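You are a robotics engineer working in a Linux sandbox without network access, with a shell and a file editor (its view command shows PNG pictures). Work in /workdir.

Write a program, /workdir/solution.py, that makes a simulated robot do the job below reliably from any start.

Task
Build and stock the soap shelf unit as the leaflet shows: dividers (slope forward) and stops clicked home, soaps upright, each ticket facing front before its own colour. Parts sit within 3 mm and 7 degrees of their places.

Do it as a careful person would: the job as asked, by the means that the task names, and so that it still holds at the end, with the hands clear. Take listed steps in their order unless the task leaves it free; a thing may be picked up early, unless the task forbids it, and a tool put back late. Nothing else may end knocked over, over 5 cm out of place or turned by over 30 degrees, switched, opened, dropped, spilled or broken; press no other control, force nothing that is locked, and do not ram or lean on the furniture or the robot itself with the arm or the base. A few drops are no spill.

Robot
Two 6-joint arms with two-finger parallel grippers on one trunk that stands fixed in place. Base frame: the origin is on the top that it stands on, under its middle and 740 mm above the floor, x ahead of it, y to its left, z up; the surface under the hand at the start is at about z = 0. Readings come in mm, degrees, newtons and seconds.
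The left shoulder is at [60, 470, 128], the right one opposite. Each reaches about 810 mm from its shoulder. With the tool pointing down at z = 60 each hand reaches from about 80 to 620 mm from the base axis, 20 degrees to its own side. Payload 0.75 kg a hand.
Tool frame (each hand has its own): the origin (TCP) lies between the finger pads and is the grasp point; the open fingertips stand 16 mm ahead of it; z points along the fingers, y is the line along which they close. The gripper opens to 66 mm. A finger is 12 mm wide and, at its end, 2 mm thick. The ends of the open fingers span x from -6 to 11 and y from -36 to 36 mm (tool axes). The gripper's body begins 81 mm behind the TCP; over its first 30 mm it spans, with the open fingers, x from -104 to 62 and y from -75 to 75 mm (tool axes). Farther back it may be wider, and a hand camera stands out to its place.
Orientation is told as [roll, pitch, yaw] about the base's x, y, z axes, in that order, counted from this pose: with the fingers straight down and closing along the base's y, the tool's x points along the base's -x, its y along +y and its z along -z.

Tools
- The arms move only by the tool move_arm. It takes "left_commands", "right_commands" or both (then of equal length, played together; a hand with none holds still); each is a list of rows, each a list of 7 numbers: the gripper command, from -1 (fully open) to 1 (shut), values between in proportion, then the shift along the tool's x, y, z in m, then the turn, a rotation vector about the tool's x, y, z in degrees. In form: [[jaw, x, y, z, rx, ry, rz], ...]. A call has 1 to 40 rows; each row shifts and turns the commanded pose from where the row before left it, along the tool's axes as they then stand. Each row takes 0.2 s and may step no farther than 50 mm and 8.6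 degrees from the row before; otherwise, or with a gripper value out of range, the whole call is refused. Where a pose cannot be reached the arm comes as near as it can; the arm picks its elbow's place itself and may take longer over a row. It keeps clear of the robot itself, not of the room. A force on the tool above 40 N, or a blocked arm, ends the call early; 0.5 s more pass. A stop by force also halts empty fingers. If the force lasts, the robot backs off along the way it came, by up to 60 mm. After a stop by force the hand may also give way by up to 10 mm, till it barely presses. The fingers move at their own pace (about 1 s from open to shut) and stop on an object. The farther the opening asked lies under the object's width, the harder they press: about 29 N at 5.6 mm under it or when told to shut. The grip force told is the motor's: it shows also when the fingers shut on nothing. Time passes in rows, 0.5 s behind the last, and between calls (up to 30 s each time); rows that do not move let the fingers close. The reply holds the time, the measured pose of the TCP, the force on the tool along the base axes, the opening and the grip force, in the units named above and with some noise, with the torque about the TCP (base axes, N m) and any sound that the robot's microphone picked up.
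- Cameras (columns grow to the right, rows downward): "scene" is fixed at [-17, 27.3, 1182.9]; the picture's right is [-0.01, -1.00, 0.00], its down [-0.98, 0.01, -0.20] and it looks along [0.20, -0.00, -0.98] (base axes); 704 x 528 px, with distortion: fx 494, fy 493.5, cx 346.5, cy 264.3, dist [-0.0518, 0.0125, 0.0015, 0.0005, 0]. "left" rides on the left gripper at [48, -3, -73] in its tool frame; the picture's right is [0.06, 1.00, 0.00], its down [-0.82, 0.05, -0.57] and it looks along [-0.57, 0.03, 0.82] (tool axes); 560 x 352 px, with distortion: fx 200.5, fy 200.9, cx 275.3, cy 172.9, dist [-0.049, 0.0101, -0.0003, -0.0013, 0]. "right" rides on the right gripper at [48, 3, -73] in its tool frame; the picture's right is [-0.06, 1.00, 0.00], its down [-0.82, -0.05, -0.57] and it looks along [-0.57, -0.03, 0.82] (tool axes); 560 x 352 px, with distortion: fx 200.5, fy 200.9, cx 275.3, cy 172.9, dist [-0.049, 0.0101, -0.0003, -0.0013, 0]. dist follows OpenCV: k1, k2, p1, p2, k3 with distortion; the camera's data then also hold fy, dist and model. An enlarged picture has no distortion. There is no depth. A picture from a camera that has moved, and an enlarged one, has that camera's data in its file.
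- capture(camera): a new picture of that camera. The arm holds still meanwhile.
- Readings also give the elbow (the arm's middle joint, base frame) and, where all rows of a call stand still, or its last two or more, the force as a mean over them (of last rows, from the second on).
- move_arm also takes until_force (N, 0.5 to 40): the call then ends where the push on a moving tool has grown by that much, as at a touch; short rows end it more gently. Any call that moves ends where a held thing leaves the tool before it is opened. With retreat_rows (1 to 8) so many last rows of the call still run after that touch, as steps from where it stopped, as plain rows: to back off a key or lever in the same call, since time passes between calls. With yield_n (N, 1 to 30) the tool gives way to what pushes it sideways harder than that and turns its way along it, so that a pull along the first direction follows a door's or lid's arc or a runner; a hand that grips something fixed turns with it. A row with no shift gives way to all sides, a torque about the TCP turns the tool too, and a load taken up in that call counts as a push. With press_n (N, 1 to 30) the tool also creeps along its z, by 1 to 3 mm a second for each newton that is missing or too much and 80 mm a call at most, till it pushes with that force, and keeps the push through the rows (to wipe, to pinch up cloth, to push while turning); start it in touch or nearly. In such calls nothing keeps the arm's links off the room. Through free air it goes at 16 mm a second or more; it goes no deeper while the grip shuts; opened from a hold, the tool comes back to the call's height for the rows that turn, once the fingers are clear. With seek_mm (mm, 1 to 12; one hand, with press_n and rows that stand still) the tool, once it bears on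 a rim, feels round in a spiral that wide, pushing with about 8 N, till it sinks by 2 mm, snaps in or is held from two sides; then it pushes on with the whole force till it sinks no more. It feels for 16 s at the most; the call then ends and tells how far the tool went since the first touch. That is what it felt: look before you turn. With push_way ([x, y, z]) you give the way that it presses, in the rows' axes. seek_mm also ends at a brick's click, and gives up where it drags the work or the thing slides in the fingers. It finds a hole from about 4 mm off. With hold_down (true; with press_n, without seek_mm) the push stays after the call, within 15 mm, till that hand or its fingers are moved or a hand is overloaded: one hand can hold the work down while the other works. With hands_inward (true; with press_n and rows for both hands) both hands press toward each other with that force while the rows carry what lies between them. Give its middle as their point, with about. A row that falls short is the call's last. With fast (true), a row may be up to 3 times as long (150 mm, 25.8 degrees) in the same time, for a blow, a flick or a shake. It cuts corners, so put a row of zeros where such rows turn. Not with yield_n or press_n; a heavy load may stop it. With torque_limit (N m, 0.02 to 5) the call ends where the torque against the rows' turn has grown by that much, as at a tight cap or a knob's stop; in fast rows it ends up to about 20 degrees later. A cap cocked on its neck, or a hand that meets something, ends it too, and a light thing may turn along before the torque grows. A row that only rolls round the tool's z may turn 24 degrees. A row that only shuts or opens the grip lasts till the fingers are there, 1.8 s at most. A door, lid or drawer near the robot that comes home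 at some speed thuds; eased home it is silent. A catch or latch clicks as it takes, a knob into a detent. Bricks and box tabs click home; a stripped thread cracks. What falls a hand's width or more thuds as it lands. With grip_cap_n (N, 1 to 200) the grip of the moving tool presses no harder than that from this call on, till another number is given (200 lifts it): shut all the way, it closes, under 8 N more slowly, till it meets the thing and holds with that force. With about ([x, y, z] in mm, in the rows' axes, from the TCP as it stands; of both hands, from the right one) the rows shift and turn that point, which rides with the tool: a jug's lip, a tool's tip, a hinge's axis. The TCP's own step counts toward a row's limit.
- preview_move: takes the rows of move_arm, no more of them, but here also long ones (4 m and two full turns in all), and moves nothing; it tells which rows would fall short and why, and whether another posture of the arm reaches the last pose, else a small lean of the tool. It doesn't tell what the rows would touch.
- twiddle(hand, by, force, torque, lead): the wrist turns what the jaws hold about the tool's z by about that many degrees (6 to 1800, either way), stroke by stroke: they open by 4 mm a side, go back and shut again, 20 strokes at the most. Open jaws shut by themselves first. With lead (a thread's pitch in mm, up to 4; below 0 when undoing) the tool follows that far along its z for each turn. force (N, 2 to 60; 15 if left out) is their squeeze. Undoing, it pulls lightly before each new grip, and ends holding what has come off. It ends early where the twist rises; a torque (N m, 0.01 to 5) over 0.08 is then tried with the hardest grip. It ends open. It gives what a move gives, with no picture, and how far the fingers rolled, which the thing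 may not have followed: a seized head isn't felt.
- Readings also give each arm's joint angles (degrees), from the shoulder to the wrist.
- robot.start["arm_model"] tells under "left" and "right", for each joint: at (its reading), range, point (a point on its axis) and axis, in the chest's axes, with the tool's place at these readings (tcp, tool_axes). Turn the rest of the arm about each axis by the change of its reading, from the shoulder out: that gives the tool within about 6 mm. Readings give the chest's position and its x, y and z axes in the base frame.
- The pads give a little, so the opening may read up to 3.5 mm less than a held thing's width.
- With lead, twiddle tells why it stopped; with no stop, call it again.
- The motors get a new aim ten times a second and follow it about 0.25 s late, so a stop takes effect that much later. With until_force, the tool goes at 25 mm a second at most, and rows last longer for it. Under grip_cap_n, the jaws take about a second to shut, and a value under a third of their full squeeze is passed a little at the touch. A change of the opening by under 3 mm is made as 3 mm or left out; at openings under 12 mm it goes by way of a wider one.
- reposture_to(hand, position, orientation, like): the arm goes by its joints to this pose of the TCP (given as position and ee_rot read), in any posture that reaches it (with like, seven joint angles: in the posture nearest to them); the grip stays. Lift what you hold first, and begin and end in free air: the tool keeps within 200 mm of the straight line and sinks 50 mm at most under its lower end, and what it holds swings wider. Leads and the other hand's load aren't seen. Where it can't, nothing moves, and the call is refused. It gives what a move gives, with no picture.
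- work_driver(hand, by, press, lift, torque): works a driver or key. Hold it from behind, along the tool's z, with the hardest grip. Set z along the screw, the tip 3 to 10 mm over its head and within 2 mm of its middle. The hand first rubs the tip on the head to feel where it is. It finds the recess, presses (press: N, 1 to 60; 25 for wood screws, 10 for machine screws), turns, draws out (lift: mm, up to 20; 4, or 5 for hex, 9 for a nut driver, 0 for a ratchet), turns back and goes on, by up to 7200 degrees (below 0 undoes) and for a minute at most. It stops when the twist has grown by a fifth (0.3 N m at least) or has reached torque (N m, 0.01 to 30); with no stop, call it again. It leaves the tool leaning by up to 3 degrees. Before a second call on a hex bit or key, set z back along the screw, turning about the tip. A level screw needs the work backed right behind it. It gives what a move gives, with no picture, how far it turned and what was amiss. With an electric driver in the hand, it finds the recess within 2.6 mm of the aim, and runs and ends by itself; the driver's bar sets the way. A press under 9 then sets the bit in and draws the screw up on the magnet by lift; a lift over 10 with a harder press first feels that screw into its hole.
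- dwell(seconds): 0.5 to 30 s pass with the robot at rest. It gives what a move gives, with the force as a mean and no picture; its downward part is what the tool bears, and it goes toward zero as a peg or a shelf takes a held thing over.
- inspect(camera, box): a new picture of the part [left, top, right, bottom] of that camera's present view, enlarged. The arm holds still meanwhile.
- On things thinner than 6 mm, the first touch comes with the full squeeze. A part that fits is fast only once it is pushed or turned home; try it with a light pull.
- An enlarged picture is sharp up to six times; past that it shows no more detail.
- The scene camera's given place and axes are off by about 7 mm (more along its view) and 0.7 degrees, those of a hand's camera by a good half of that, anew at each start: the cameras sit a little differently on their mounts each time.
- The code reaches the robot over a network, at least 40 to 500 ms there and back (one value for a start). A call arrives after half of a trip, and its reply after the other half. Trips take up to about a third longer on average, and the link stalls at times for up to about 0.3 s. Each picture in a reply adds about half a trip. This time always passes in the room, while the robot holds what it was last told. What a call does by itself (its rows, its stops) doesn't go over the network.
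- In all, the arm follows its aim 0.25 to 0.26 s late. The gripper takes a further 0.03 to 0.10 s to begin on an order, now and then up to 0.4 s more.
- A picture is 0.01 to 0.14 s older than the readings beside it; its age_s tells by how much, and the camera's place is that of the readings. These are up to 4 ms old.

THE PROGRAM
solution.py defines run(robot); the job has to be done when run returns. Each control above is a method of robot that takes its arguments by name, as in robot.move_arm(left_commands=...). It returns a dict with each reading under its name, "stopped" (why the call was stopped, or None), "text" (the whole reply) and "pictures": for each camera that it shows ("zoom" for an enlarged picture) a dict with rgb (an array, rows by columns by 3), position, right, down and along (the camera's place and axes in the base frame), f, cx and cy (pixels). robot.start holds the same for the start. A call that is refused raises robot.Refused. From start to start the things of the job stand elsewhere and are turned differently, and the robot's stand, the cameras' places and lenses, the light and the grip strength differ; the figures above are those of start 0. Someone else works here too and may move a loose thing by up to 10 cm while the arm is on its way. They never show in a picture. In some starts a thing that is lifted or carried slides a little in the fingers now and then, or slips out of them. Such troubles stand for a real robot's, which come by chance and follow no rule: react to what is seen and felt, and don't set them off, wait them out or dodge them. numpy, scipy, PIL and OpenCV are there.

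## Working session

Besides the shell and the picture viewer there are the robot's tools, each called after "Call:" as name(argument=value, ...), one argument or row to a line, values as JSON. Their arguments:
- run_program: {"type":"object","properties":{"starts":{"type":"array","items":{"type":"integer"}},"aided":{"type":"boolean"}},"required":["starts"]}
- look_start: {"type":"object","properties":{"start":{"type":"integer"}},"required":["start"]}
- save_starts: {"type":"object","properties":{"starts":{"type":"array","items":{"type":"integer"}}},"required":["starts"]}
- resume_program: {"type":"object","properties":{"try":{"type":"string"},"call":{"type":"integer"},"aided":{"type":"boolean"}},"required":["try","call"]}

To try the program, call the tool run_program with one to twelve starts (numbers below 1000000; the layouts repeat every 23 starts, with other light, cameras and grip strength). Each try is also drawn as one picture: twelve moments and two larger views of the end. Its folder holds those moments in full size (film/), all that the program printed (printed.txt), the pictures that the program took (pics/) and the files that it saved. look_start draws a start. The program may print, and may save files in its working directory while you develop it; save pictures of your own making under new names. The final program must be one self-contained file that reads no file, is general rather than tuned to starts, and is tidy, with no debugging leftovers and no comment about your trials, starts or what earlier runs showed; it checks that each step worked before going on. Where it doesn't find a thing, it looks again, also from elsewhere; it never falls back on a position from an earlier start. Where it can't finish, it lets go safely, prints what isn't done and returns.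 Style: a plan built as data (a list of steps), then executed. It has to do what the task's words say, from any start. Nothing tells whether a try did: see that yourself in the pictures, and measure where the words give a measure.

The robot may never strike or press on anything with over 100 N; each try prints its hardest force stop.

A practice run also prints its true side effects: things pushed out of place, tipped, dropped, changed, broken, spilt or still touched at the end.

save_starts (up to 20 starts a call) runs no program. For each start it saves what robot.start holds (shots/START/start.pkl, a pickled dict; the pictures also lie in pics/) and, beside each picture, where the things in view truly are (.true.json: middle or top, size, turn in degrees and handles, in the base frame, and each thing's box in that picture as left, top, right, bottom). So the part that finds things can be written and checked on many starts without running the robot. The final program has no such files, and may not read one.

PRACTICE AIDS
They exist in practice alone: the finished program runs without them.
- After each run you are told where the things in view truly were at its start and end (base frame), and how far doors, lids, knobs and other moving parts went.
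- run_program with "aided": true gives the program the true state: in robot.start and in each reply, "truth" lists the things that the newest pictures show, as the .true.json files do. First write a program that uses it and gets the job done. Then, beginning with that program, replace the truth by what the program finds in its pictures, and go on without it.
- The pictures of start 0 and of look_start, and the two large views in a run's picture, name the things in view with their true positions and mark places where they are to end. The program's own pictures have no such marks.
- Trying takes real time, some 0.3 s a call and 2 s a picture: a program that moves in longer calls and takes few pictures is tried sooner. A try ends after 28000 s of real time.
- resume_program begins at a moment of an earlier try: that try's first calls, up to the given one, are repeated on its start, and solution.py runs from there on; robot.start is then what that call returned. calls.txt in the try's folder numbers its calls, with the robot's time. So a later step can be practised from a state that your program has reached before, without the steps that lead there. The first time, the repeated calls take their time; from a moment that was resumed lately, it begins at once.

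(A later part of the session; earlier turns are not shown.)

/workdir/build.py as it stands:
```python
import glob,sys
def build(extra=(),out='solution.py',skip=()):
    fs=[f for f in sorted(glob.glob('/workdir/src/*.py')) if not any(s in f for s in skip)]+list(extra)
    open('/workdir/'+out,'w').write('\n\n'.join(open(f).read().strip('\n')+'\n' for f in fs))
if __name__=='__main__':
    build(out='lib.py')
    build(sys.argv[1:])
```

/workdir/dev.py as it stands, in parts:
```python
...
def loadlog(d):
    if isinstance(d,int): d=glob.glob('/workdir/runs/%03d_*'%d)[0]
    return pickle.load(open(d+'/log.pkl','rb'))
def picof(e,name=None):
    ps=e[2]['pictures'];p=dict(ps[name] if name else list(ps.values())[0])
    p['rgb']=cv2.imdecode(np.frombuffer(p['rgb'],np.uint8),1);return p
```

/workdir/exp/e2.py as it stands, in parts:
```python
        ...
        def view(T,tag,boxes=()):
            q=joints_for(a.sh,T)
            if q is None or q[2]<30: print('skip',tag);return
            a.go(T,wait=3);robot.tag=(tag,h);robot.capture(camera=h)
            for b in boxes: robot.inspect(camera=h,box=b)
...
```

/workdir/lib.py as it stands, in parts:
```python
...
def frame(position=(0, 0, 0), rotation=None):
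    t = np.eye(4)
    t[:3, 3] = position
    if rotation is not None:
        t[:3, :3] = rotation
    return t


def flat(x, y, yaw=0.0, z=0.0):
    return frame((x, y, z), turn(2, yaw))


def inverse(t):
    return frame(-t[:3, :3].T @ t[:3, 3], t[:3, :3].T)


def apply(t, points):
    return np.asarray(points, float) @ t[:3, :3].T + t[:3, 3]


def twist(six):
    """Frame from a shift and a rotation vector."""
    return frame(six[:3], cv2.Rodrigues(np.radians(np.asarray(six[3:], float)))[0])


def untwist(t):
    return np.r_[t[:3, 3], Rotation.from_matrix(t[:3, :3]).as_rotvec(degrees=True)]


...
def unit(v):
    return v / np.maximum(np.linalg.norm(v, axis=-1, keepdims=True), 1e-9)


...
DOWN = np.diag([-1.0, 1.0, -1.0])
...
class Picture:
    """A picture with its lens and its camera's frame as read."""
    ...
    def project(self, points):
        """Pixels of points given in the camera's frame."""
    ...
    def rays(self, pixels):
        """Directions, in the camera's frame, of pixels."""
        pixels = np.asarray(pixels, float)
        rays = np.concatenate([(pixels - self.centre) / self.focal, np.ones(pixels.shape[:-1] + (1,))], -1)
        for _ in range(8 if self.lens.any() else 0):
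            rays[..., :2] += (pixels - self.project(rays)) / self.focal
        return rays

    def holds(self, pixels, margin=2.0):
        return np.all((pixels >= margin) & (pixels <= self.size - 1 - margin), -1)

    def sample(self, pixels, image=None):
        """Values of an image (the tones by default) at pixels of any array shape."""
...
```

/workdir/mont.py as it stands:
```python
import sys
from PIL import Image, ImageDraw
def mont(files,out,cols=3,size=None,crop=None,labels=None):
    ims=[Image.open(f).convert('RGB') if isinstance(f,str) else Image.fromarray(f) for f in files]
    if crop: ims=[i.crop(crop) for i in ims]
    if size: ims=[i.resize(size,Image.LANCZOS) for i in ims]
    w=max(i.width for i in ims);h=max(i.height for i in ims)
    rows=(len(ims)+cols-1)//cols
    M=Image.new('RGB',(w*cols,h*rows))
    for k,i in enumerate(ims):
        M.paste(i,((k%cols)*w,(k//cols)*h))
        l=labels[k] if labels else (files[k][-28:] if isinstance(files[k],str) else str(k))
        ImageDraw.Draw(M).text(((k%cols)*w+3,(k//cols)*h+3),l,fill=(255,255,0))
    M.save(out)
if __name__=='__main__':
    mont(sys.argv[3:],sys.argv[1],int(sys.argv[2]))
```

View /workdir/m1.png

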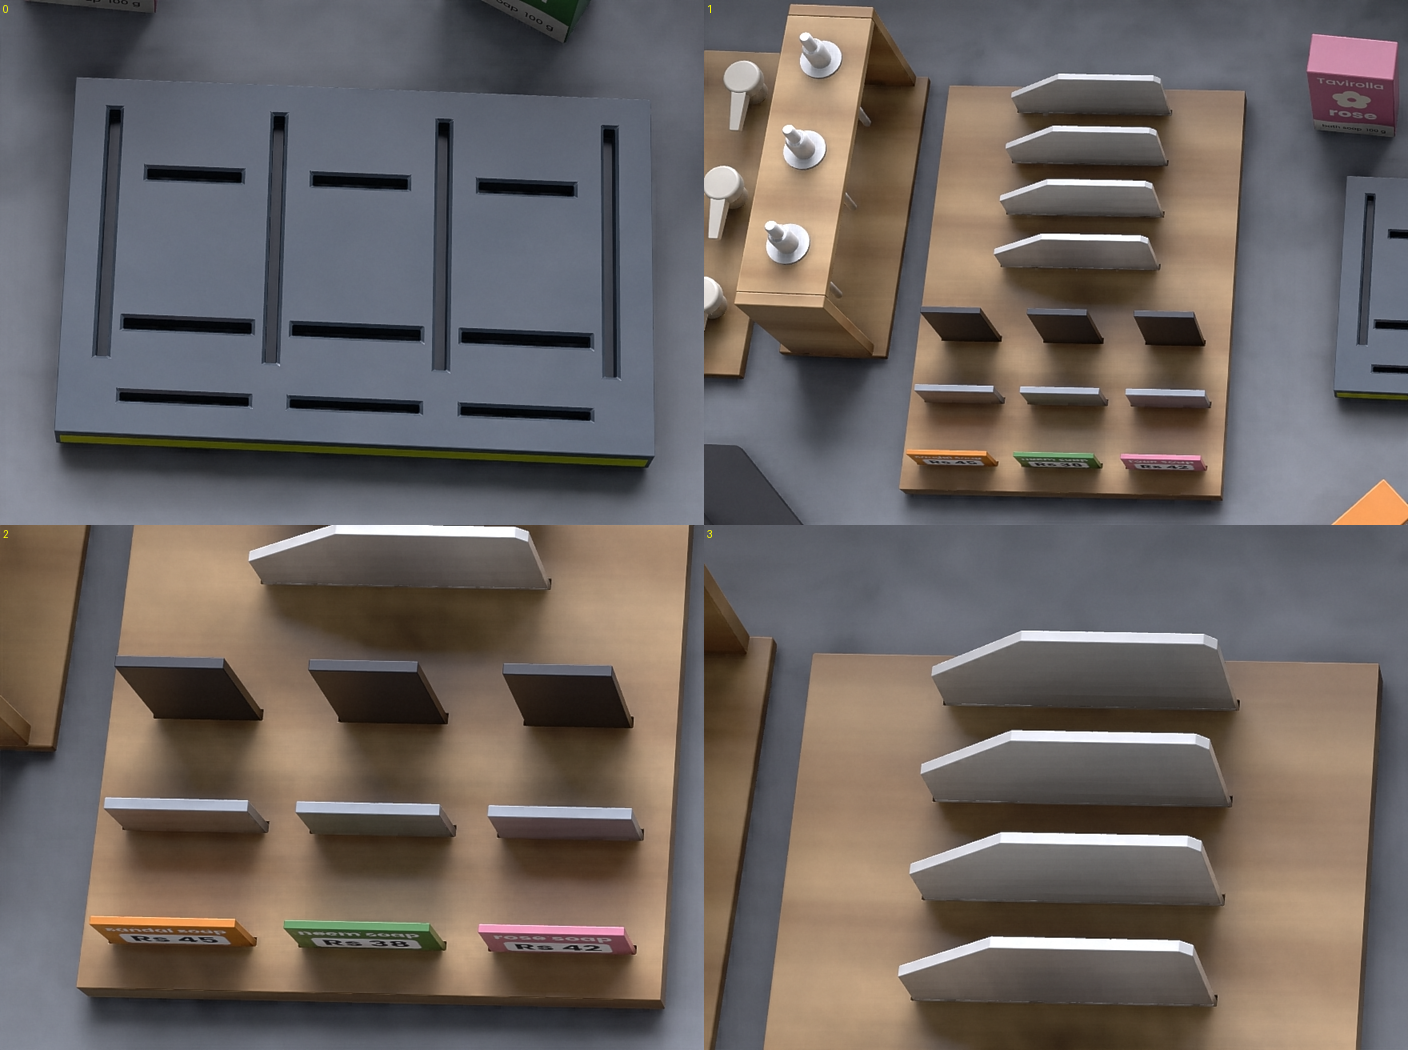

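View /workdir/m2.png

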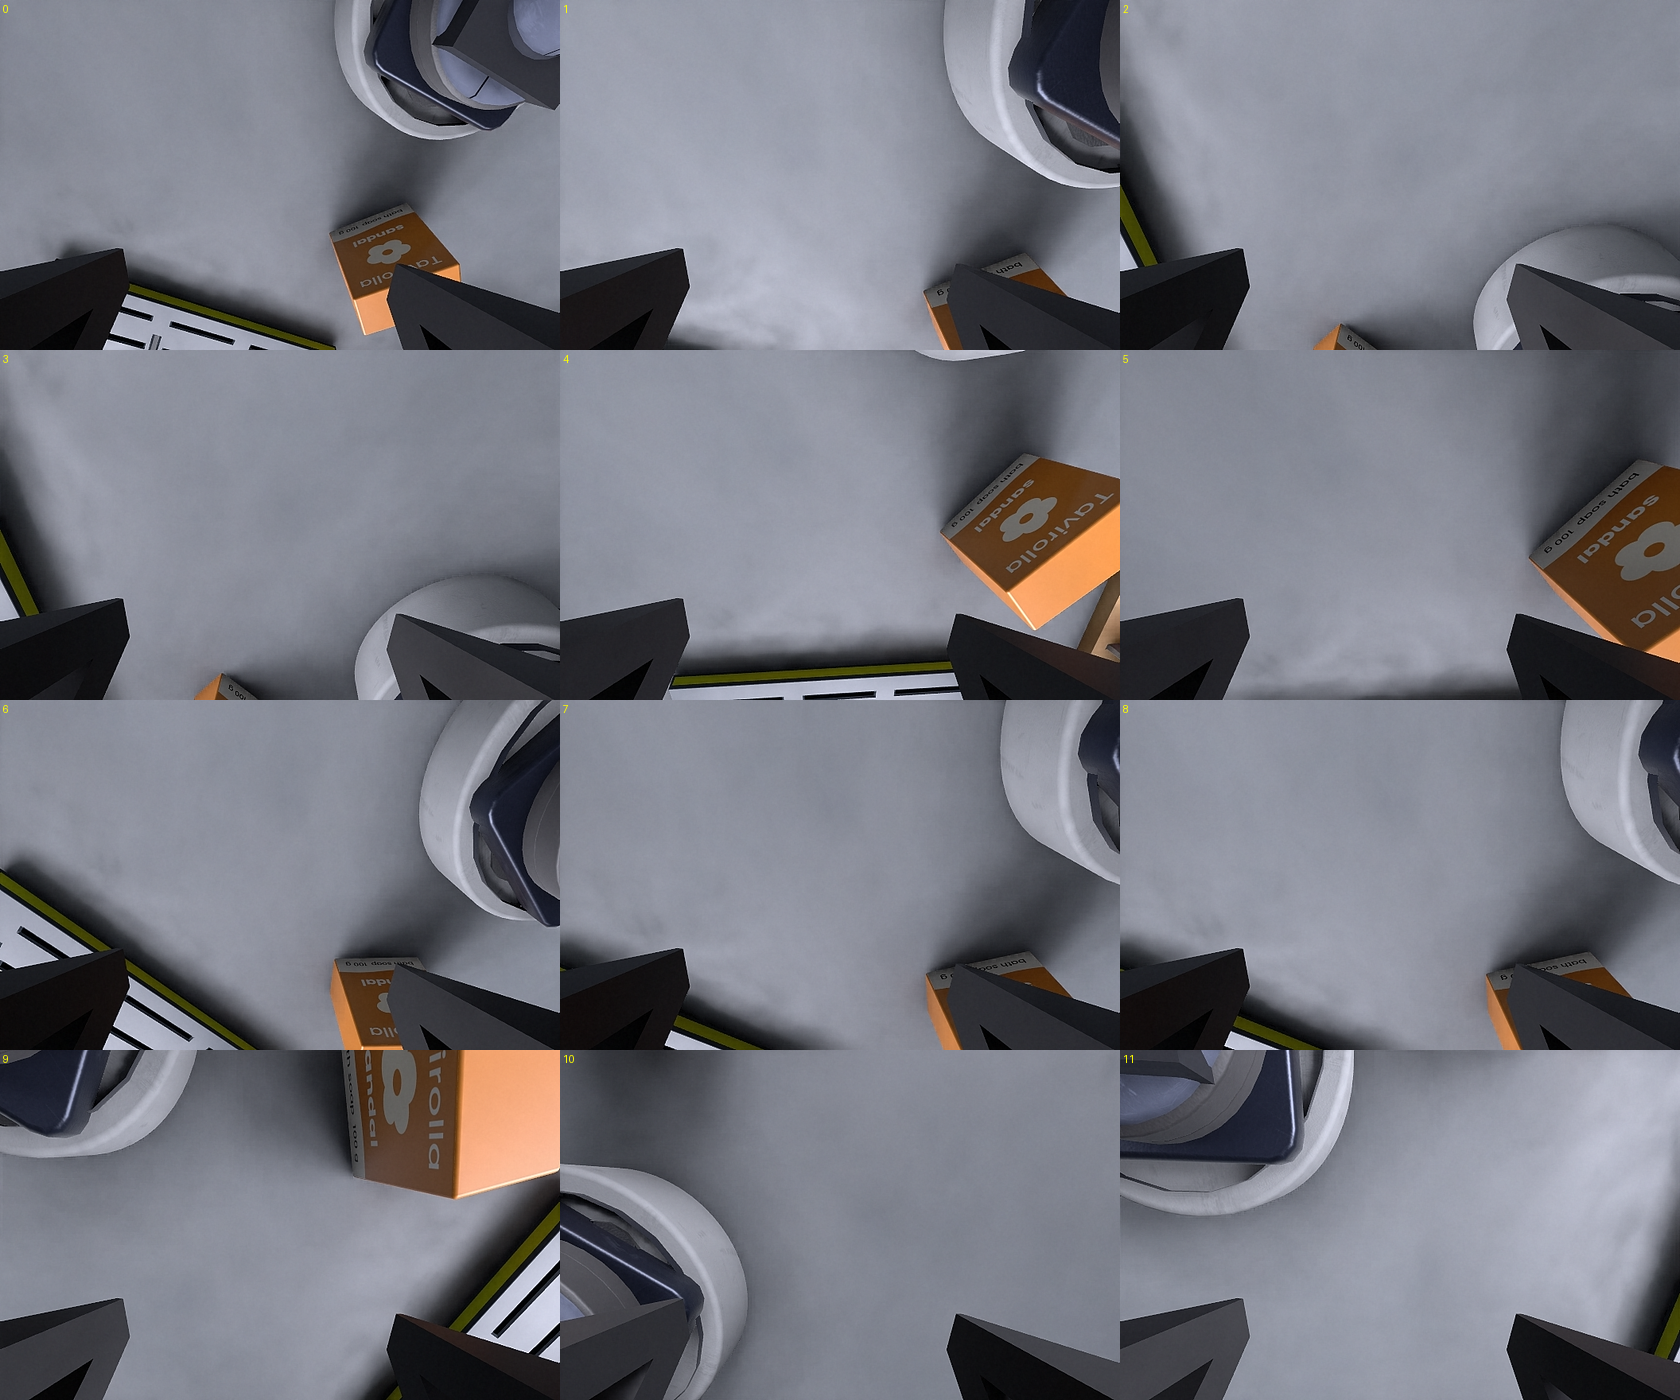

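```bash
cd /workdir; cat > /tmp/t4.py <<'E'
import sys; sys.path.insert(0,'/workdir')
from dev import *; from lib import *
def rd(r,h): return frame(r[h+'_position'],Rotation.from_euler('xyz',r[h+'_ee_rot'],degrees=True).as_matrix()@DOWN)
L=loadlog(sys.argv[1]);h=sys.argv[2]
cmd=rd(L[0][2],h);last=0
for i,(n,k,r,tag) in enumerate(L):
    if n=='move_arm' and h+'_commands' in k:
        for row in k[h+'_commands']: cmd=cmd@twist(np.r_[np.array(row[1:4])*1000,row[4:]])
        T=rd(r,h);e=untwist(inverse(cmd)@T);m=np.linalg.norm(e[:3])
        if abs(m-last)>9 or len(r['text'].split('\n'))>21:
            print(i,cmd[:3,3],T[:3,3],e,r[h+'_joint angles'],[l[:230] for l in r['text'].split('\n') if ':' not in l[:20] and 'joints allow' not in l and not l.startswith(('left_','right_'))][:2]);last=m
E
python3 /tmp/t4.py runs/004_start8 left | head -8; python3 /tmp/t4.py runs/004_start1 left | head -5;python3 /tmp/t4.py runs/004_start1 right | head -5
```

```text
11 [284.   6. 170.] [285.5   7.3 170. ] [ 0.38  1.95 -0.   -0.2   0.2  -0.3 ] [64.1, 33.8, 0.0, 51.2, -0.2, 95.2, 4.3] []
13 [294.  -4. 110.] [295.2  -5.2 113.9] [-1.2 -1.2 -3.9  0.2 -0.7  0.2] [63.9, 37.3, 0.0, 55.9, -0.5, 86.3, 63.7] []
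15 [264. -24. 110.] [266.3 -21.9 109.2] [-0.94  2.97  0.8  -0.5  -0.1  -0.3 ] [67.4, 38.8, 0.0, 54.1, -0.4, 87.3, 37.7] []
17 [284. -24. 110.] [282.9 -22.8 109.8] [ 1.2 -1.1  0.2 -0.4  0.2  0. ] [65.8, 40.9, 0.0, 50.3, -0.5, 88.9, -24.2] []
19 [284. -54. 110.] [284.7 -54.   92.3] [ 7.48  0.7  16.04  0.26  2.   -0.1 ] [63.2, 32.0, 0.0, 72.4, 12.6, 55.7, -32.1] []
21 [284. -84. 120.] [284.7 -83.8 103.6] [ 9.57  0.7  13.32  0.23  1.7  -0.25] [63.1, 31.9, 0.0, 73.6, 20.5, 46.1, -37.3] []
23 [284.  16.  80.] [286.6  18.5  80.4] [ 2.5  2.6 -0.4 -0.3  0.4 -0.2] [63.5, 33.1, 0.0, 69.8, -0.4, 77.4, -26.2] []
25 [314.  16.  80.] [313.5  16.3  79.9] [ 0.5  0.3  0.1 -0.3 -0.4  0.5] [61.0, 36.1, 0.0, 64.6, -0.4, 79.4, 60.5] []
11 [286.  54. 170.] [285.3  58.1 171.8] [ 3.9   1.44 -1.8  -0.1   0.4   0.  ] [61.4, 22.8, 0.0, 69.0, 0.0, 88.6, 1.3] []
13 [296.  44. 110.] [296.6  42.6 115.7] [-0.6 -1.4 -5.7  0.1 -0.4  0. ] [61.1, 27.6, 0.0, 72.1, -0.2, 80.0, 61.1] []
15 [266.  24. 110.] [268.2  26.7 112. ] [-0.56  3.44 -2.   -0.2  -0.1  -0.5 ] [64.9, 28.3, 0.0, 71.8, -0.2, 80.0, 35.4] []
17 [286.  24. 110.] [286.1  23.5 112. ] [-0.5  0.1 -2.  -0.2  0.2  0. ] [63.2, 30.6, 0.0, 67.9, -0.3, 81.6, -26.8] []
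19 [286.  -6. 110.] [286.3  -6.9  95.5] [ 5.31  0.3  13.52  0.56  1.9  -0.1 ] [60.2, 23.9, 0.0, 85.3, 14.9, 51.7, -37.1] []
4 [ 280. -520.  250.] [ 276.6 -522.6  241.7] [ 2.9  -3.15  8.3  -1.1   0.1  -0.3 ] [-14.6, -25.6, 0.0, 112.3, 1.1, 93.5, -4.9] []
152 [286. -66. 170.] [283.5 -72.  170.5] [ 6.45 -0.83 -0.5  -0.2  -0.1   0.1 ] [60.6, 19.6, 0.0, 74.3, 0.2, 86.0, 0.6] []
154 [296. -56. 110.] [294.9 -56.8 114.7] [ 1.1 -0.8 -4.7 -0.8 -0.4 -0.2] [60.3, 24.5, 0.0, 77.4, 0.1, 77.1, 60.1] []
156 [266. -36. 110.] [265.7 -40.3 111.2] [ 2.41 -3.57 -1.2  -0.3  -0.3   0.6 ] [64.4, 25.2, 0.0, 76.9, 0.1, 77.4, 34.9] []
158 [286. -36. 110.] [283.4 -37.5 111.4] [ 1.5  2.6 -1.4  0.2 -0.3  0.1] [62.7, 27.4, 0.0, 73.3, -0.1, 79.0, -27.3] []Exception ignored on flushing sys.stdout:
BrokenPipeError: [Errno 32] Broken pipe
Exception ignored on flushing sys.stdout:
BrokenPipeError: [Errno 32] Broken pipe
```

```bash
cd /workdir; sed -i 's/if abs(m-last)>9 or len.*:$/if m>18 or "short" in r["text"] or "reach" in r["text"]:/' /tmp/t4.py; sed -i "s/\[l\[:230\].*\[:2\])/[l[:330] for l in r['text'].split('\\\\n') if not l.startswith(('left_','right_','chest','time')) and 'joints allow' not in l])/" /tmp/t4.py; python3 /tmp/t4.py runs/004_start8 left 2>/dev/null| head -5; echo; python3 /tmp/t4.py runs/004_start1 left 2>/dev/null| head -4; echo; python3 /tmp/t4.py runs/004_start1 right 2>/dev/null| head -4
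```

```text
33 [274.  16. 130.] [282.2  15.9 114.7] [ 7.05  4.19 15.3   1.53 -1.01 99.  ] [64.1, 32.8, 0.0, 63.6, -0.3, 85.1, 175.1] ['left hand out of reach, approached as far as the arm can: row 9 (row 9: joint 6 at its end (1 is at the shoulder); short by 2.0 mm and 4.0 degrees)']
35 [304.  -4.  90.] [282.8  16.5 114.9] [  21.2    20.5   -24.9    -1.69   -0.87 -111.29] [63.8, 32.8, 0.0, 63.6, 0.1, 85.2, 175.1] ['left hand out of reach, approached as far as the arm can: row 1 (row 1: joint 6 at its end (1 is at the shoulder); short by 4.0 mm and 8.0 degrees)']
37 [304.  -4.  90.] [282.8  16.5 115.3] [  21.2    20.5   -25.3    -1.75   -0.77 -111.3 ] [63.8, 32.8, 0.0, 63.6, 0.1, 85.2, 175.1] []
40 [304.  -4.  90.] [282.4  17.3 115.8] [  21.6    21.3   -25.8    -1.95   -0.9  -111.29] [63.8, 32.7, 0.0, 63.5, 0.1, 85.5, 175.1] []
42 [304.  -4.  90.] [283.7  16.7 116.1] [  20.3    20.7   -26.1    -1.36   -0.93 -111.29] [63.8, 32.7, 0.0, 63.5, -0.1, 85.1, 175.1] []

33 [276.  64. 130.] [284.   63.6 118.8] [ 6.73  4.35 11.2   1.1  -1.14 95.89] [61.2, 23.7, 0.0, 77.9, 0.0, 79.8, 175.2] ['left hand out of reach, approached as far as the arm can: row 10 (row 10: joint 6 at its end (1 is at the shoulder); short by 1.0 mm and 8.0 degrees)']
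35 [306.  44.  90.] [284.1  63.8 119.1] [  21.9    19.8   -29.1    -1.46   -0.8  -114.09] [61.1, 23.7, 0.0, 77.9, 0.0, 79.8, 175.2] ['left hand out of reach, approached as far as the arm can: row 1 (row 1: joint 6 at its end (1 is at the shoulder); short by 3.0 mm and 8.0 degrees)']
37 [306.  44.  90.] [284.2  63.9 119.5] [  21.8    19.9   -29.5    -1.46   -0.8  -114.09] [61.1, 23.6, 0.0, 77.9, 0.0, 79.8, 175.2] []
40 [306.  44.  90.] [284.   64.1 119.8] [  22.     20.1   -29.8    -1.46   -0.8  -114.39] [61.1, 23.5, 0.0, 78.0, 0.0, 79.8, 175.4] []

3 [290.3   4.3 230. ] [290.    2.9 231.9] [ 0.3 -1.4 -1.9 -0.5 -0.3 -0.2] [64.0, 46.8, 0.0, 15.0, 0.1, 117.6, 63.9] ['right hand out of reach, approached as far as the arm can: row 1 (row 1: the arm is stretched; short by 4.0 mm and 0.0 degrees)']
174 [276. -76. 130.] [283.9 -77.2 118.9] [  7.44  -2.91  11.1   -0.52  -0.93 -95.1 ] [60.2, 21.0, 0.0, 82.1, 0.2, 77.7, 175.0] ['right hand out of reach, approached as far as the arm can: row 10 (row 10: joint 6 at its end (1 is at the shoulder); short by 2.0 mm and 8.0 degrees)']
176 [306. -56.  90.] [283.7 -77.4 119.1] [ 22.3  -21.4  -29.1    1.1   -0.27 115.1 ] [60.2, 20.9, 0.0, 82.2, 0.3, 77.8, 175.2] ['right hand out of reach, approached as far as the arm can: row 1 (row 1: joint 6 at its end (1 is at the shoulder); short by 4.0 mm and 8.0 degrees)']
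178 [306. -56.  90.] [283.6 -77.7 119.4] [ 22.4  -21.7  -29.4    1.1   -0.27 115.1 ] [60.2, 20.9, 0.0, 82.2, 0.3, 77.8, 175.2] []
```

```bash
cd /workdir; cat > src/c_models.py <<'E'
# ---------------------------------------------------------------- shapes of the things

# Rough tones (log brightness against the table, warm, green) of each material's top and side.
TONES = {
    "table": ((0.0, -0.1, 0.0), (0.0, -0.1, 0.0)),
    "base": ((0.0, -0.15, 0.0), (-0.9, 0.1, 0.2)),
    "slot": ((-1.5, -0.1, 0.0), (-1.5, -0.1, 0.0)),
    "wood": ((0.15, 0.65, 0.0), (-0.5, 0.7, 0.0)),
    "white": ((0.75, 0.0, 0.0), (0.0, 0.15, 0.0)),
    "grey": ((0.5, -0.1, 0.0), (-0.25, 0.1, 0.0)),
    "dark": ((-0.35, -0.1, 0.0), (-1.0, 0.1, 0.0)),
    "green": ((0.2, 0.1, 0.55), (-0.6, 0.15, 0.8)),
    "pink": ((0.5, 0.35, -0.4), (-0.25, 0.45, -0.55)),
    "orange": ((0.4, 1.05, 0.0), (-0.35, 1.4, -0.05)),
    "finger": ((-2.0, 0.0, 0.0), (-2.0, 0.0, 0.0)),
}
TONE_TABLE = np.array([tone for pair in TONES.values() for tone in pair], np.float32)
TONE_INDEX = {name: 2 * i for i, name in enumerate(TONES)}
COLOURS = ("green", "pink", "orange")


class Solid:
    """A convex body with its faces, and points along its edges."""

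    def __init__(self, corners, material, slots=(), spacing=1.5, edges=True):
        self.corners = np.array(corners, float)
        self.slots = np.array(slots, float).reshape(-1, 4)
        self.planes = np.unique(np.round(ConvexHull(self.corners).equations, 6) + 0.0, axis=0)
        self.tones = TONE_INDEX[material] + (self.planes[:, 2] < 0.5)
        on = np.abs(self.corners @ self.planes[:, :3].T + self.planes[:, 3]) < 1e-2
        count = len(self.corners) if edges else 0
        lines = [(self.corners[i], self.corners[j]) for i in range(count) for j in range(i) if (on[i] & on[j]).sum() > 1]
        top = self.corners[:, 2].max()
        for x, y, half_x, half_y in self.slots:
            rim = [np.array([x + i * half_x, y + j * half_y, top]) for i, j in ((1, 1), (1, -1), (-1, -1), (-1, 1))]
            lines += [(rim[i], rim[i - 1]) for i in range(4)]
        points, ways, numbers = [np.zeros((0, 3))], [np.zeros((0, 3))], [np.zeros(0, int)]
        for number, (a, b) in enumerate(lines):
            count = max(2, int(np.linalg.norm(b - a) / spacing))
            points.append(a + (b - a) * ((np.arange(count) + 0.5) / count)[:, None])
            ways.append(np.tile(unit(b - a), (count, 1)))
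            numbers.append(np.full(count, number))
        self.points, self.ways, self.lines = (np.concatenate(part) for part in (points, ways, numbers))

    def depth(self, points):
        """Distance of points from the body, at the least; below zero inside."""
        return (points @ self.planes[:, :3].T + self.planes[:, 3]).max(-1)

    def hit(self, origin, rays):
        """Ray lengths to the surface (inf on a miss) and the tones found there."""
        slope = rays @ self.planes[:, :3].T
        slope[np.abs(slope) < 1e-9] = 1e-9
        length = -(self.planes[:, :3] @ origin + self.planes[:, 3]) / slope
        entry = np.where(slope < 0, length, -np.inf)
        face, near = entry.argmax(1), entry.max(1)
        near = np.where((near < np.where(slope > 0, length, np.inf).min(1)) & (near > 0), near, np.inf)
        tones = self.tones[face]
        if len(self.slots):
            spot = origin[:2] + rays[:, :2] * np.minimum(near, 1e6)[:, None]
            sunk = np.all(np.abs(spot[:, None] - self.slots[:, :2]) < self.slots[:, 2:], -1).any(1)
            tones = np.where(sunk, TONE_INDEX["slot"], tones)
        return near, tones


def block(xs, ys, zs, material, **options):
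    return Solid([(x, y, z) for x in xs for y in ys for z in zs], material, **options)


@dataclass(frozen=True)
class Shape:
    """A part's body. Its frame lies in the middle of its foot: x across its faces, z up."""
    kind: str
    solids: tuple
    thickness: float
    length: float
    height: float


def plate_shape(kind, material, thickness, length, height, *extras):
    body = block((-thickness / 2, thickness / 2), (-length / 2, length / 2), (0, height), material)
    return Shape(kind, (body,) + extras, thickness, length, height)


DIVIDER_OUTLINE = ((-50, 0), (50, 0), (50, 32), (14, 58), (-46, 58), (-50, 54))
DIVIDER = Shape("divider", (Solid([(x, y, z) for x in (-2, 2) for y, z in DIVIDER_OUTLINE], "white"),), 4, 100, 58)
FRONT_STOP = plate_shape("front stop", "grey", 4, 48, 34)
RIB = Solid([(x, y, z) for y in (-1.5, 1.5) for x, z in ((2, 11), (16, 11), (2, 34))], "dark")
BACK_STOP = plate_shape("back stop", "dark", 4, 36, 60, RIB)
TICKETS = {colour: plate_shape("ticket", colour, 3, 48, 34) for colour in COLOURS}
SOAPS = {colour: plate_shape("soap", colour, 27, 54, 84) for colour in COLOURS}

TABLE = block((-3000, 3000), (-3000, 3000), (-50, 0), "table", edges=False)

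# The base's frame lies on the table under its middle, x toward its back, y to the left.
DECK = 16.0
SLOT_FLOOR = 6.0
LANES = (64.0, 0.0, -64.0)
DIVIDER_YS = (96.0, 32.0, -32.0, -96.0)
DIVIDER_X, BACK_STOP_X, FRONT_STOP_X, TICKET_X = 9.0, 34.0, -28.0, -57.0
RIM = 1.0
BASE_SLOTS = [(DIVIDER_X, y, 50 + RIM, 2 + RIM) for y in DIVIDER_YS] + [
    (x, y, shape.thickness / 2 + RIM, shape.length / 2 + RIM) for y in LANES
    for x, shape in ((BACK_STOP_X, BACK_STOP), (FRONT_STOP_X, FRONT_STOP), (TICKET_X, TICKETS["green"]))]
BASE = block((-72, 72), (-112, 112), (0, DECK), "base", slots=BASE_SLOTS)

# The rack's frame lies on the table under its middle ticket, x toward the dividers.
RACK = block((-16, 256), (-96, 96), (0, DECK), "wood", spacing=2.5)
RACK_DIVIDER_XS = (130.0, 166.0, 202.0, 238.0)
RACK_FRONT_STOP_X, RACK_BACK_STOP_X = 40.0, 80.0

# One finger in the tool's frame, with the grip shut.
FINGER = (Solid([(x, y, 16) for x in (-6, 6) for y in (0, 2)] + [(x, y, -28) for x in (-12, 16) for y in (0, 33)],
                "finger", edges=False),
          Solid([(x, y, z) for x in (-18, 20) for y in (0, 44) for z in (-22, -81)], "finger", edges=False))


def fingers(opening):
    """Both fingers as (solid, frame in the tool)."""
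    sides = frame((0, opening / 2, 0)), frame((0, -opening / 2, 0), np.diag([1.0, -1.0, 1.0]))
    return [(solid, side) for side in sides for solid in FINGER]


def placed(shape, pose):
    return [(solid, pose) for solid in shape.solids]


def moved(t, bodies):
    return [(solid, t @ pose) for solid, pose in bodies]


def cast(rays, bodies):
    """Lengths and tones of what the camera's rays meet first among bodies in the camera's frame."""
    nearest, tones = np.full(len(rays), np.inf), np.zeros(len(rays), int)
    for solid, pose in bodies:
        length, tone = solid.hit(-pose[:3, 3] @ pose[:3, :3], rays @ pose[:3, :3])
        closer = length < nearest
        nearest[closer], tones[closer] = length[closer], tone[closer]
    return nearest, tones
E
cat > src/d_fitting.py <<'E'
# ---------------------------------------------------------------- fitting shapes to a picture

@dataclass
class Edges:
    """Points on the edges of a model that a picture should show."""
    points: np.ndarray
    ways: np.ndarray
    lines: np.ndarray
    contrast: np.ndarray


@dataclass
class Fit:
    """A model's frame in the camera, what the picture tells of it, and how much of it was seen."""
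    pose: np.ndarray
    information: np.ndarray
    seen: int
    share: float


def normals_of(picture, pose, points, ways):
    pixels = picture.project(apply(pose, points))
    along = unit(picture.project(apply(pose, points + 0.2 * ways)) - pixels)
    return pixels, np.stack([-along[:, 1], along[:, 0]], 1)


def visible_edges(picture, pose, model, scenery, screens):
    """The model's edge points in view. Scenery (model's frame) and screens (camera's) only hide."""
    points = np.concatenate([apply(t, solid.points) for solid, t in model])
    ways = np.concatenate([solid.ways @ t[:3, :3].T for solid, t in model])
    lines = np.concatenate([solid.lines + 100 * i for i, (solid, _) in enumerate(model)])
    seen = apply(pose, points)
    pixels, normals = normals_of(picture, pose, points, ways)
    keep = (seen[:, 2] > 20) & picture.holds(pixels, 4) & (np.abs(np.sum(unit(seen) * (ways @ pose[:3, :3].T), 1)) < 0.97)
    points, ways, lines, seen, pixels, normals = (a[keep] for a in (points, ways, lines, seen, pixels, normals))
    bodies = moved(pose, model + scenery) + screens
    distance = np.linalg.norm(seen, axis=1)
    keep = cast(unit(seen), bodies)[0] > distance - 0.3
    points, ways, lines, seen, pixels, normals = (a[keep] for a in (points, ways, lines, seen, pixels, normals))
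    side = normals * np.maximum(0.7 * picture.focal[0] / seen[:, 2], 1.0)[:, None]
    ahead, behind = (cast(unit(picture.rays(pixels + s)), bodies)[1] for s in (side, -side))
    contrast = TONE_TABLE[ahead] - TONE_TABLE[behind]
    keep = (np.linalg.norm(contrast, axis=1) > 0.3) & (np.maximum(ahead, behind) < TONE_INDEX["finger"])
    return Edges(points[keep], ways[keep], lines[keep], unit(contrast[keep]))


def edge_responses(picture, pose, edges, reach):
    """For each point, how well the picture shows its edge at offsets along its normal."""
    pixels, normals = normals_of(picture, pose, edges.points, edges.ways)
    offsets = np.arange(-math.ceil(reach) - 1.5, math.ceil(reach) + 1.6, 0.5)
    spots = pixels[:, None] + normals[:, None] * offsets[:, None]
    along = np.stack([normals[:, 1], -normals[:, 0]], 1)[:, None]
    profile = sum(picture.sample(spots + k * along) for k in (-1, 0, 1)) / 3
    profile = np.einsum("noc,nc->no", profile, edges.contrast)
    rise = (profile[:, 5:-1] + profile[:, 6:] + profile[:, 4:-2] - profile[:, :-6] - profile[:, 1:-5] - profile[:, 2:-4]) / 3
    return pixels, normals, offsets[3:-3], rise * picture.holds(spots[:, 3:-3], 1.5)


def edge_peaks(offsets, rise, reach):
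    """Offset and strength of the best edge on each normal; near ones count for more."""
    peak = (rise[:, 1:-1] >= rise[:, :-2]) & (rise[:, 1:-1] > rise[:, 2:])
    worth = np.sqrt(np.clip(rise[:, 1:-1], 0, 0.6)) * peak * np.exp(-0.5 * (offsets[1:-1] / reach) ** 2)
    best, row = worth.argmax(1), np.arange(len(rise))
    before, at, after = rise[row, best], rise[row, best + 1], rise[row, best + 2]
    fine = 0.25 * (before - after) / np.minimum(before - 2 * at + after, -1e-6)
    return offsets[best + 1] + np.clip(fine, -0.25, 0.25), np.where(worth[row, best] > 0, at, 0.0)


def edge_slopes(picture, pose, points, normals):
    """Pixels that each point moves along its normal per mm and degree of the model."""
    seen = apply(pose, points)
    pixels = picture.project(seen)
    slope = np.stack([np.sum((picture.project(seen + 0.01 * pose[:3, i]) - pixels) * normals, 1) for i in range(3)], 1) * 100
    return np.hstack([slope, np.radians(np.cross(points, slope))])


def fit_edges(picture, guess, doubt, model, scenery=(), screens=(), reaches=(8, 5, 3, 2, 1.5), start=None):
    """Fit a model's frame in the camera to the picture; doubt is the covariance of the guess."""
    pose, prior = guess if start is None else start, np.linalg.inv(doubt)
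    information, good = np.zeros((6, 6)), np.zeros(0, bool)
    for round_, reach in enumerate(reaches):
        if round_ % 2 == 0:
            edges = visible_edges(picture, pose, model, list(scenery), list(screens))
        if len(edges.points) < 6:
            return Fit(guess, np.zeros((6, 6)), 0, 0.0)
        pixels, normals, offsets, rise = edge_responses(picture, pose, edges, reach)
        found, strength = edge_peaks(offsets, rise, reach)
        slopes = edge_slopes(picture, pose, edges.points, normals)
        # The points of one edge err together, so a long edge counts for less than its length.
        crowd = np.bincount(edges.lines)[edges.lines]
        blur = 0.25 + 0.1 * picture.focal[0] / apply(pose, edges.points)[:, 2]
        trust = np.clip((strength - 0.04) / 0.2, 0, 1) / blur ** 2 / (1 + crowd / 4)
        off, step = untwist(inverse(guess) @ pose), np.zeros(6)
        for scale in (reach, reach, reach / 1.5, reach / 2, reach / 2):
            miss = found - slopes @ step
            weight = trust / (1 + (miss / (scale * np.maximum(blur / 0.5, 1))) ** 2) ** 2
            information = slopes.T @ (slopes * weight[:, None])
            step = np.linalg.solve(information + prior, slopes.T @ (weight * found) - prior @ off)
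        pose = pose @ twist(step)
        good = (np.abs(found - slopes @ step) < 2.5 * blur) & (strength > 0.08)
    return Fit(pose, information, int(good.sum()), float(good.mean()))


def spread(shift, angle):
    """Covariance of a frame from the spreads of its three shifts and three turns."""
    return np.diag(np.r_[np.broadcast_to(shift, 3), np.broadcast_to(angle, 3)].astype(float) ** 2)


def adjoint(t):
    """Matrix that carries a small motion (mm, degrees) of frame t into the frame that t is given in."""
    r = t[:3, :3]
    return np.block([[r, np.radians(np.cross(t[:3, 3], r.T).T)], [np.zeros((3, 3)), r]])


def carried(doubt, t):
    a = adjoint(t)
    return a @ doubt @ a.T
E
cat >> dev.py <<'E'
def overlay(p,pose,model,scenery=(),screens=(),scale=2,gain=None,img=None,col=(0,255,0)):
    import lib
    e=lib.visible_edges(p,pose,list(model),list(scenery),list(screens))
    if img is None:
        im=p.rgb.astype(float);g=gain or 130/np.percentile(im,75);im=np.clip(im*g,0,255).astype(np.uint8)
        im=cv2.resize(im,None,fx=scale,fy=scale,interpolation=cv2.INTER_CUBIC)
    else: im=img
    for u in p.project(lib.apply(pose,e.points)):
        u=(u+.5)*scale-.5
        cv2.circle(im,(int(u[0]*16),int(u[1]*16)),10,col,-1,cv2.LINE_AA,4)
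    return im
def rd(r,h):
    import lib
    return lib.frame(r[h+'_position'],lib.Rotation.from_euler('xyz',r[h+'_ee_rot'],degrees=True).as_matrix()@lib.DOWN)
E
cat > /tmp/t5.py <<'E'
import sys; sys.path.insert(0,'/workdir')
from dev import *; from lib import *
import time
def rackmodel():
    m=[(RACK,np.eye(4))]
    for x in RACK_DIVIDER_XS: m+=placed(DIVIDER,flat(x,0,0,6))
    for y,c in zip(LANES,('orange','green','pink')):
        m+=placed(TICKETS[c],flat(0,y,0,6))+placed(FRONT_STOP,flat(40,y,0,6))+placed(BACK_STOP,flat(80,y,0,6))
    return m
if __name__=='__main__':
  ims=[]
  L=loadlog('runs/004_start8')
  E=[e for e in L if e[3]=='scene' and e[0] in('capture','inspect')]
  p=Picture(picof(E[1]));t=time.time()
  f=fit_edges(p,inverse(p.pose)@flat(284,-54),spread((20,20,8),(.7,.7,3)),[(BASE,np.eye(4))],[(TABLE,np.eye(4))],reaches=(8,5,3,2,1.5))
  print(untwist(p.pose@f.pose),f.seen,f.share,time.time()-t);ims.append(overlay(p,f.pose,[(BASE,np.eye(4))],[(TABLE,np.eye(4))],scale=1))
  cam=inverse(f.pose)
  for e in E[2:5]:
    p=Picture(picof(e));t=time.time()
    if e is E[2]: g=inverse(p.pose)@flat(158,225,1)
    else: g=f.pose
    f=fit_edges(p,g,spread((20,20,8),(.7,.7,3)),rackmodel(),[(TABLE,np.eye(4))],reaches=(20,20,14,8,5,3,2,1.5))
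    print(untwist(p.pose@f.pose),f.seen,f.share,time.time()-t);ims.append(overlay(p,f.pose,rackmodel(),[(TABLE,np.eye(4))],scale=1))
  mont(ims,'/workdir/m1.png',2)
E
python3 build.py; python3 /tmp/t5.py
```

```text
[278.7  -53.05  10.91  -0.37   1.76   0.09] 1382 0.9182724252491694 0.040055274963378906
[152.3  220.63  10.55  -0.77   0.42   1.32] 1497 0.66005291005291 0.18200922012329102
[150.99 219.64  13.56  -1.41   1.19   1.09] 998 0.6793737236215113 0.13290715217590332
[149.71 219.25  16.35  -1.38   0.68   1.25] 684 0.6944162436548224 0.09274983406066895
```

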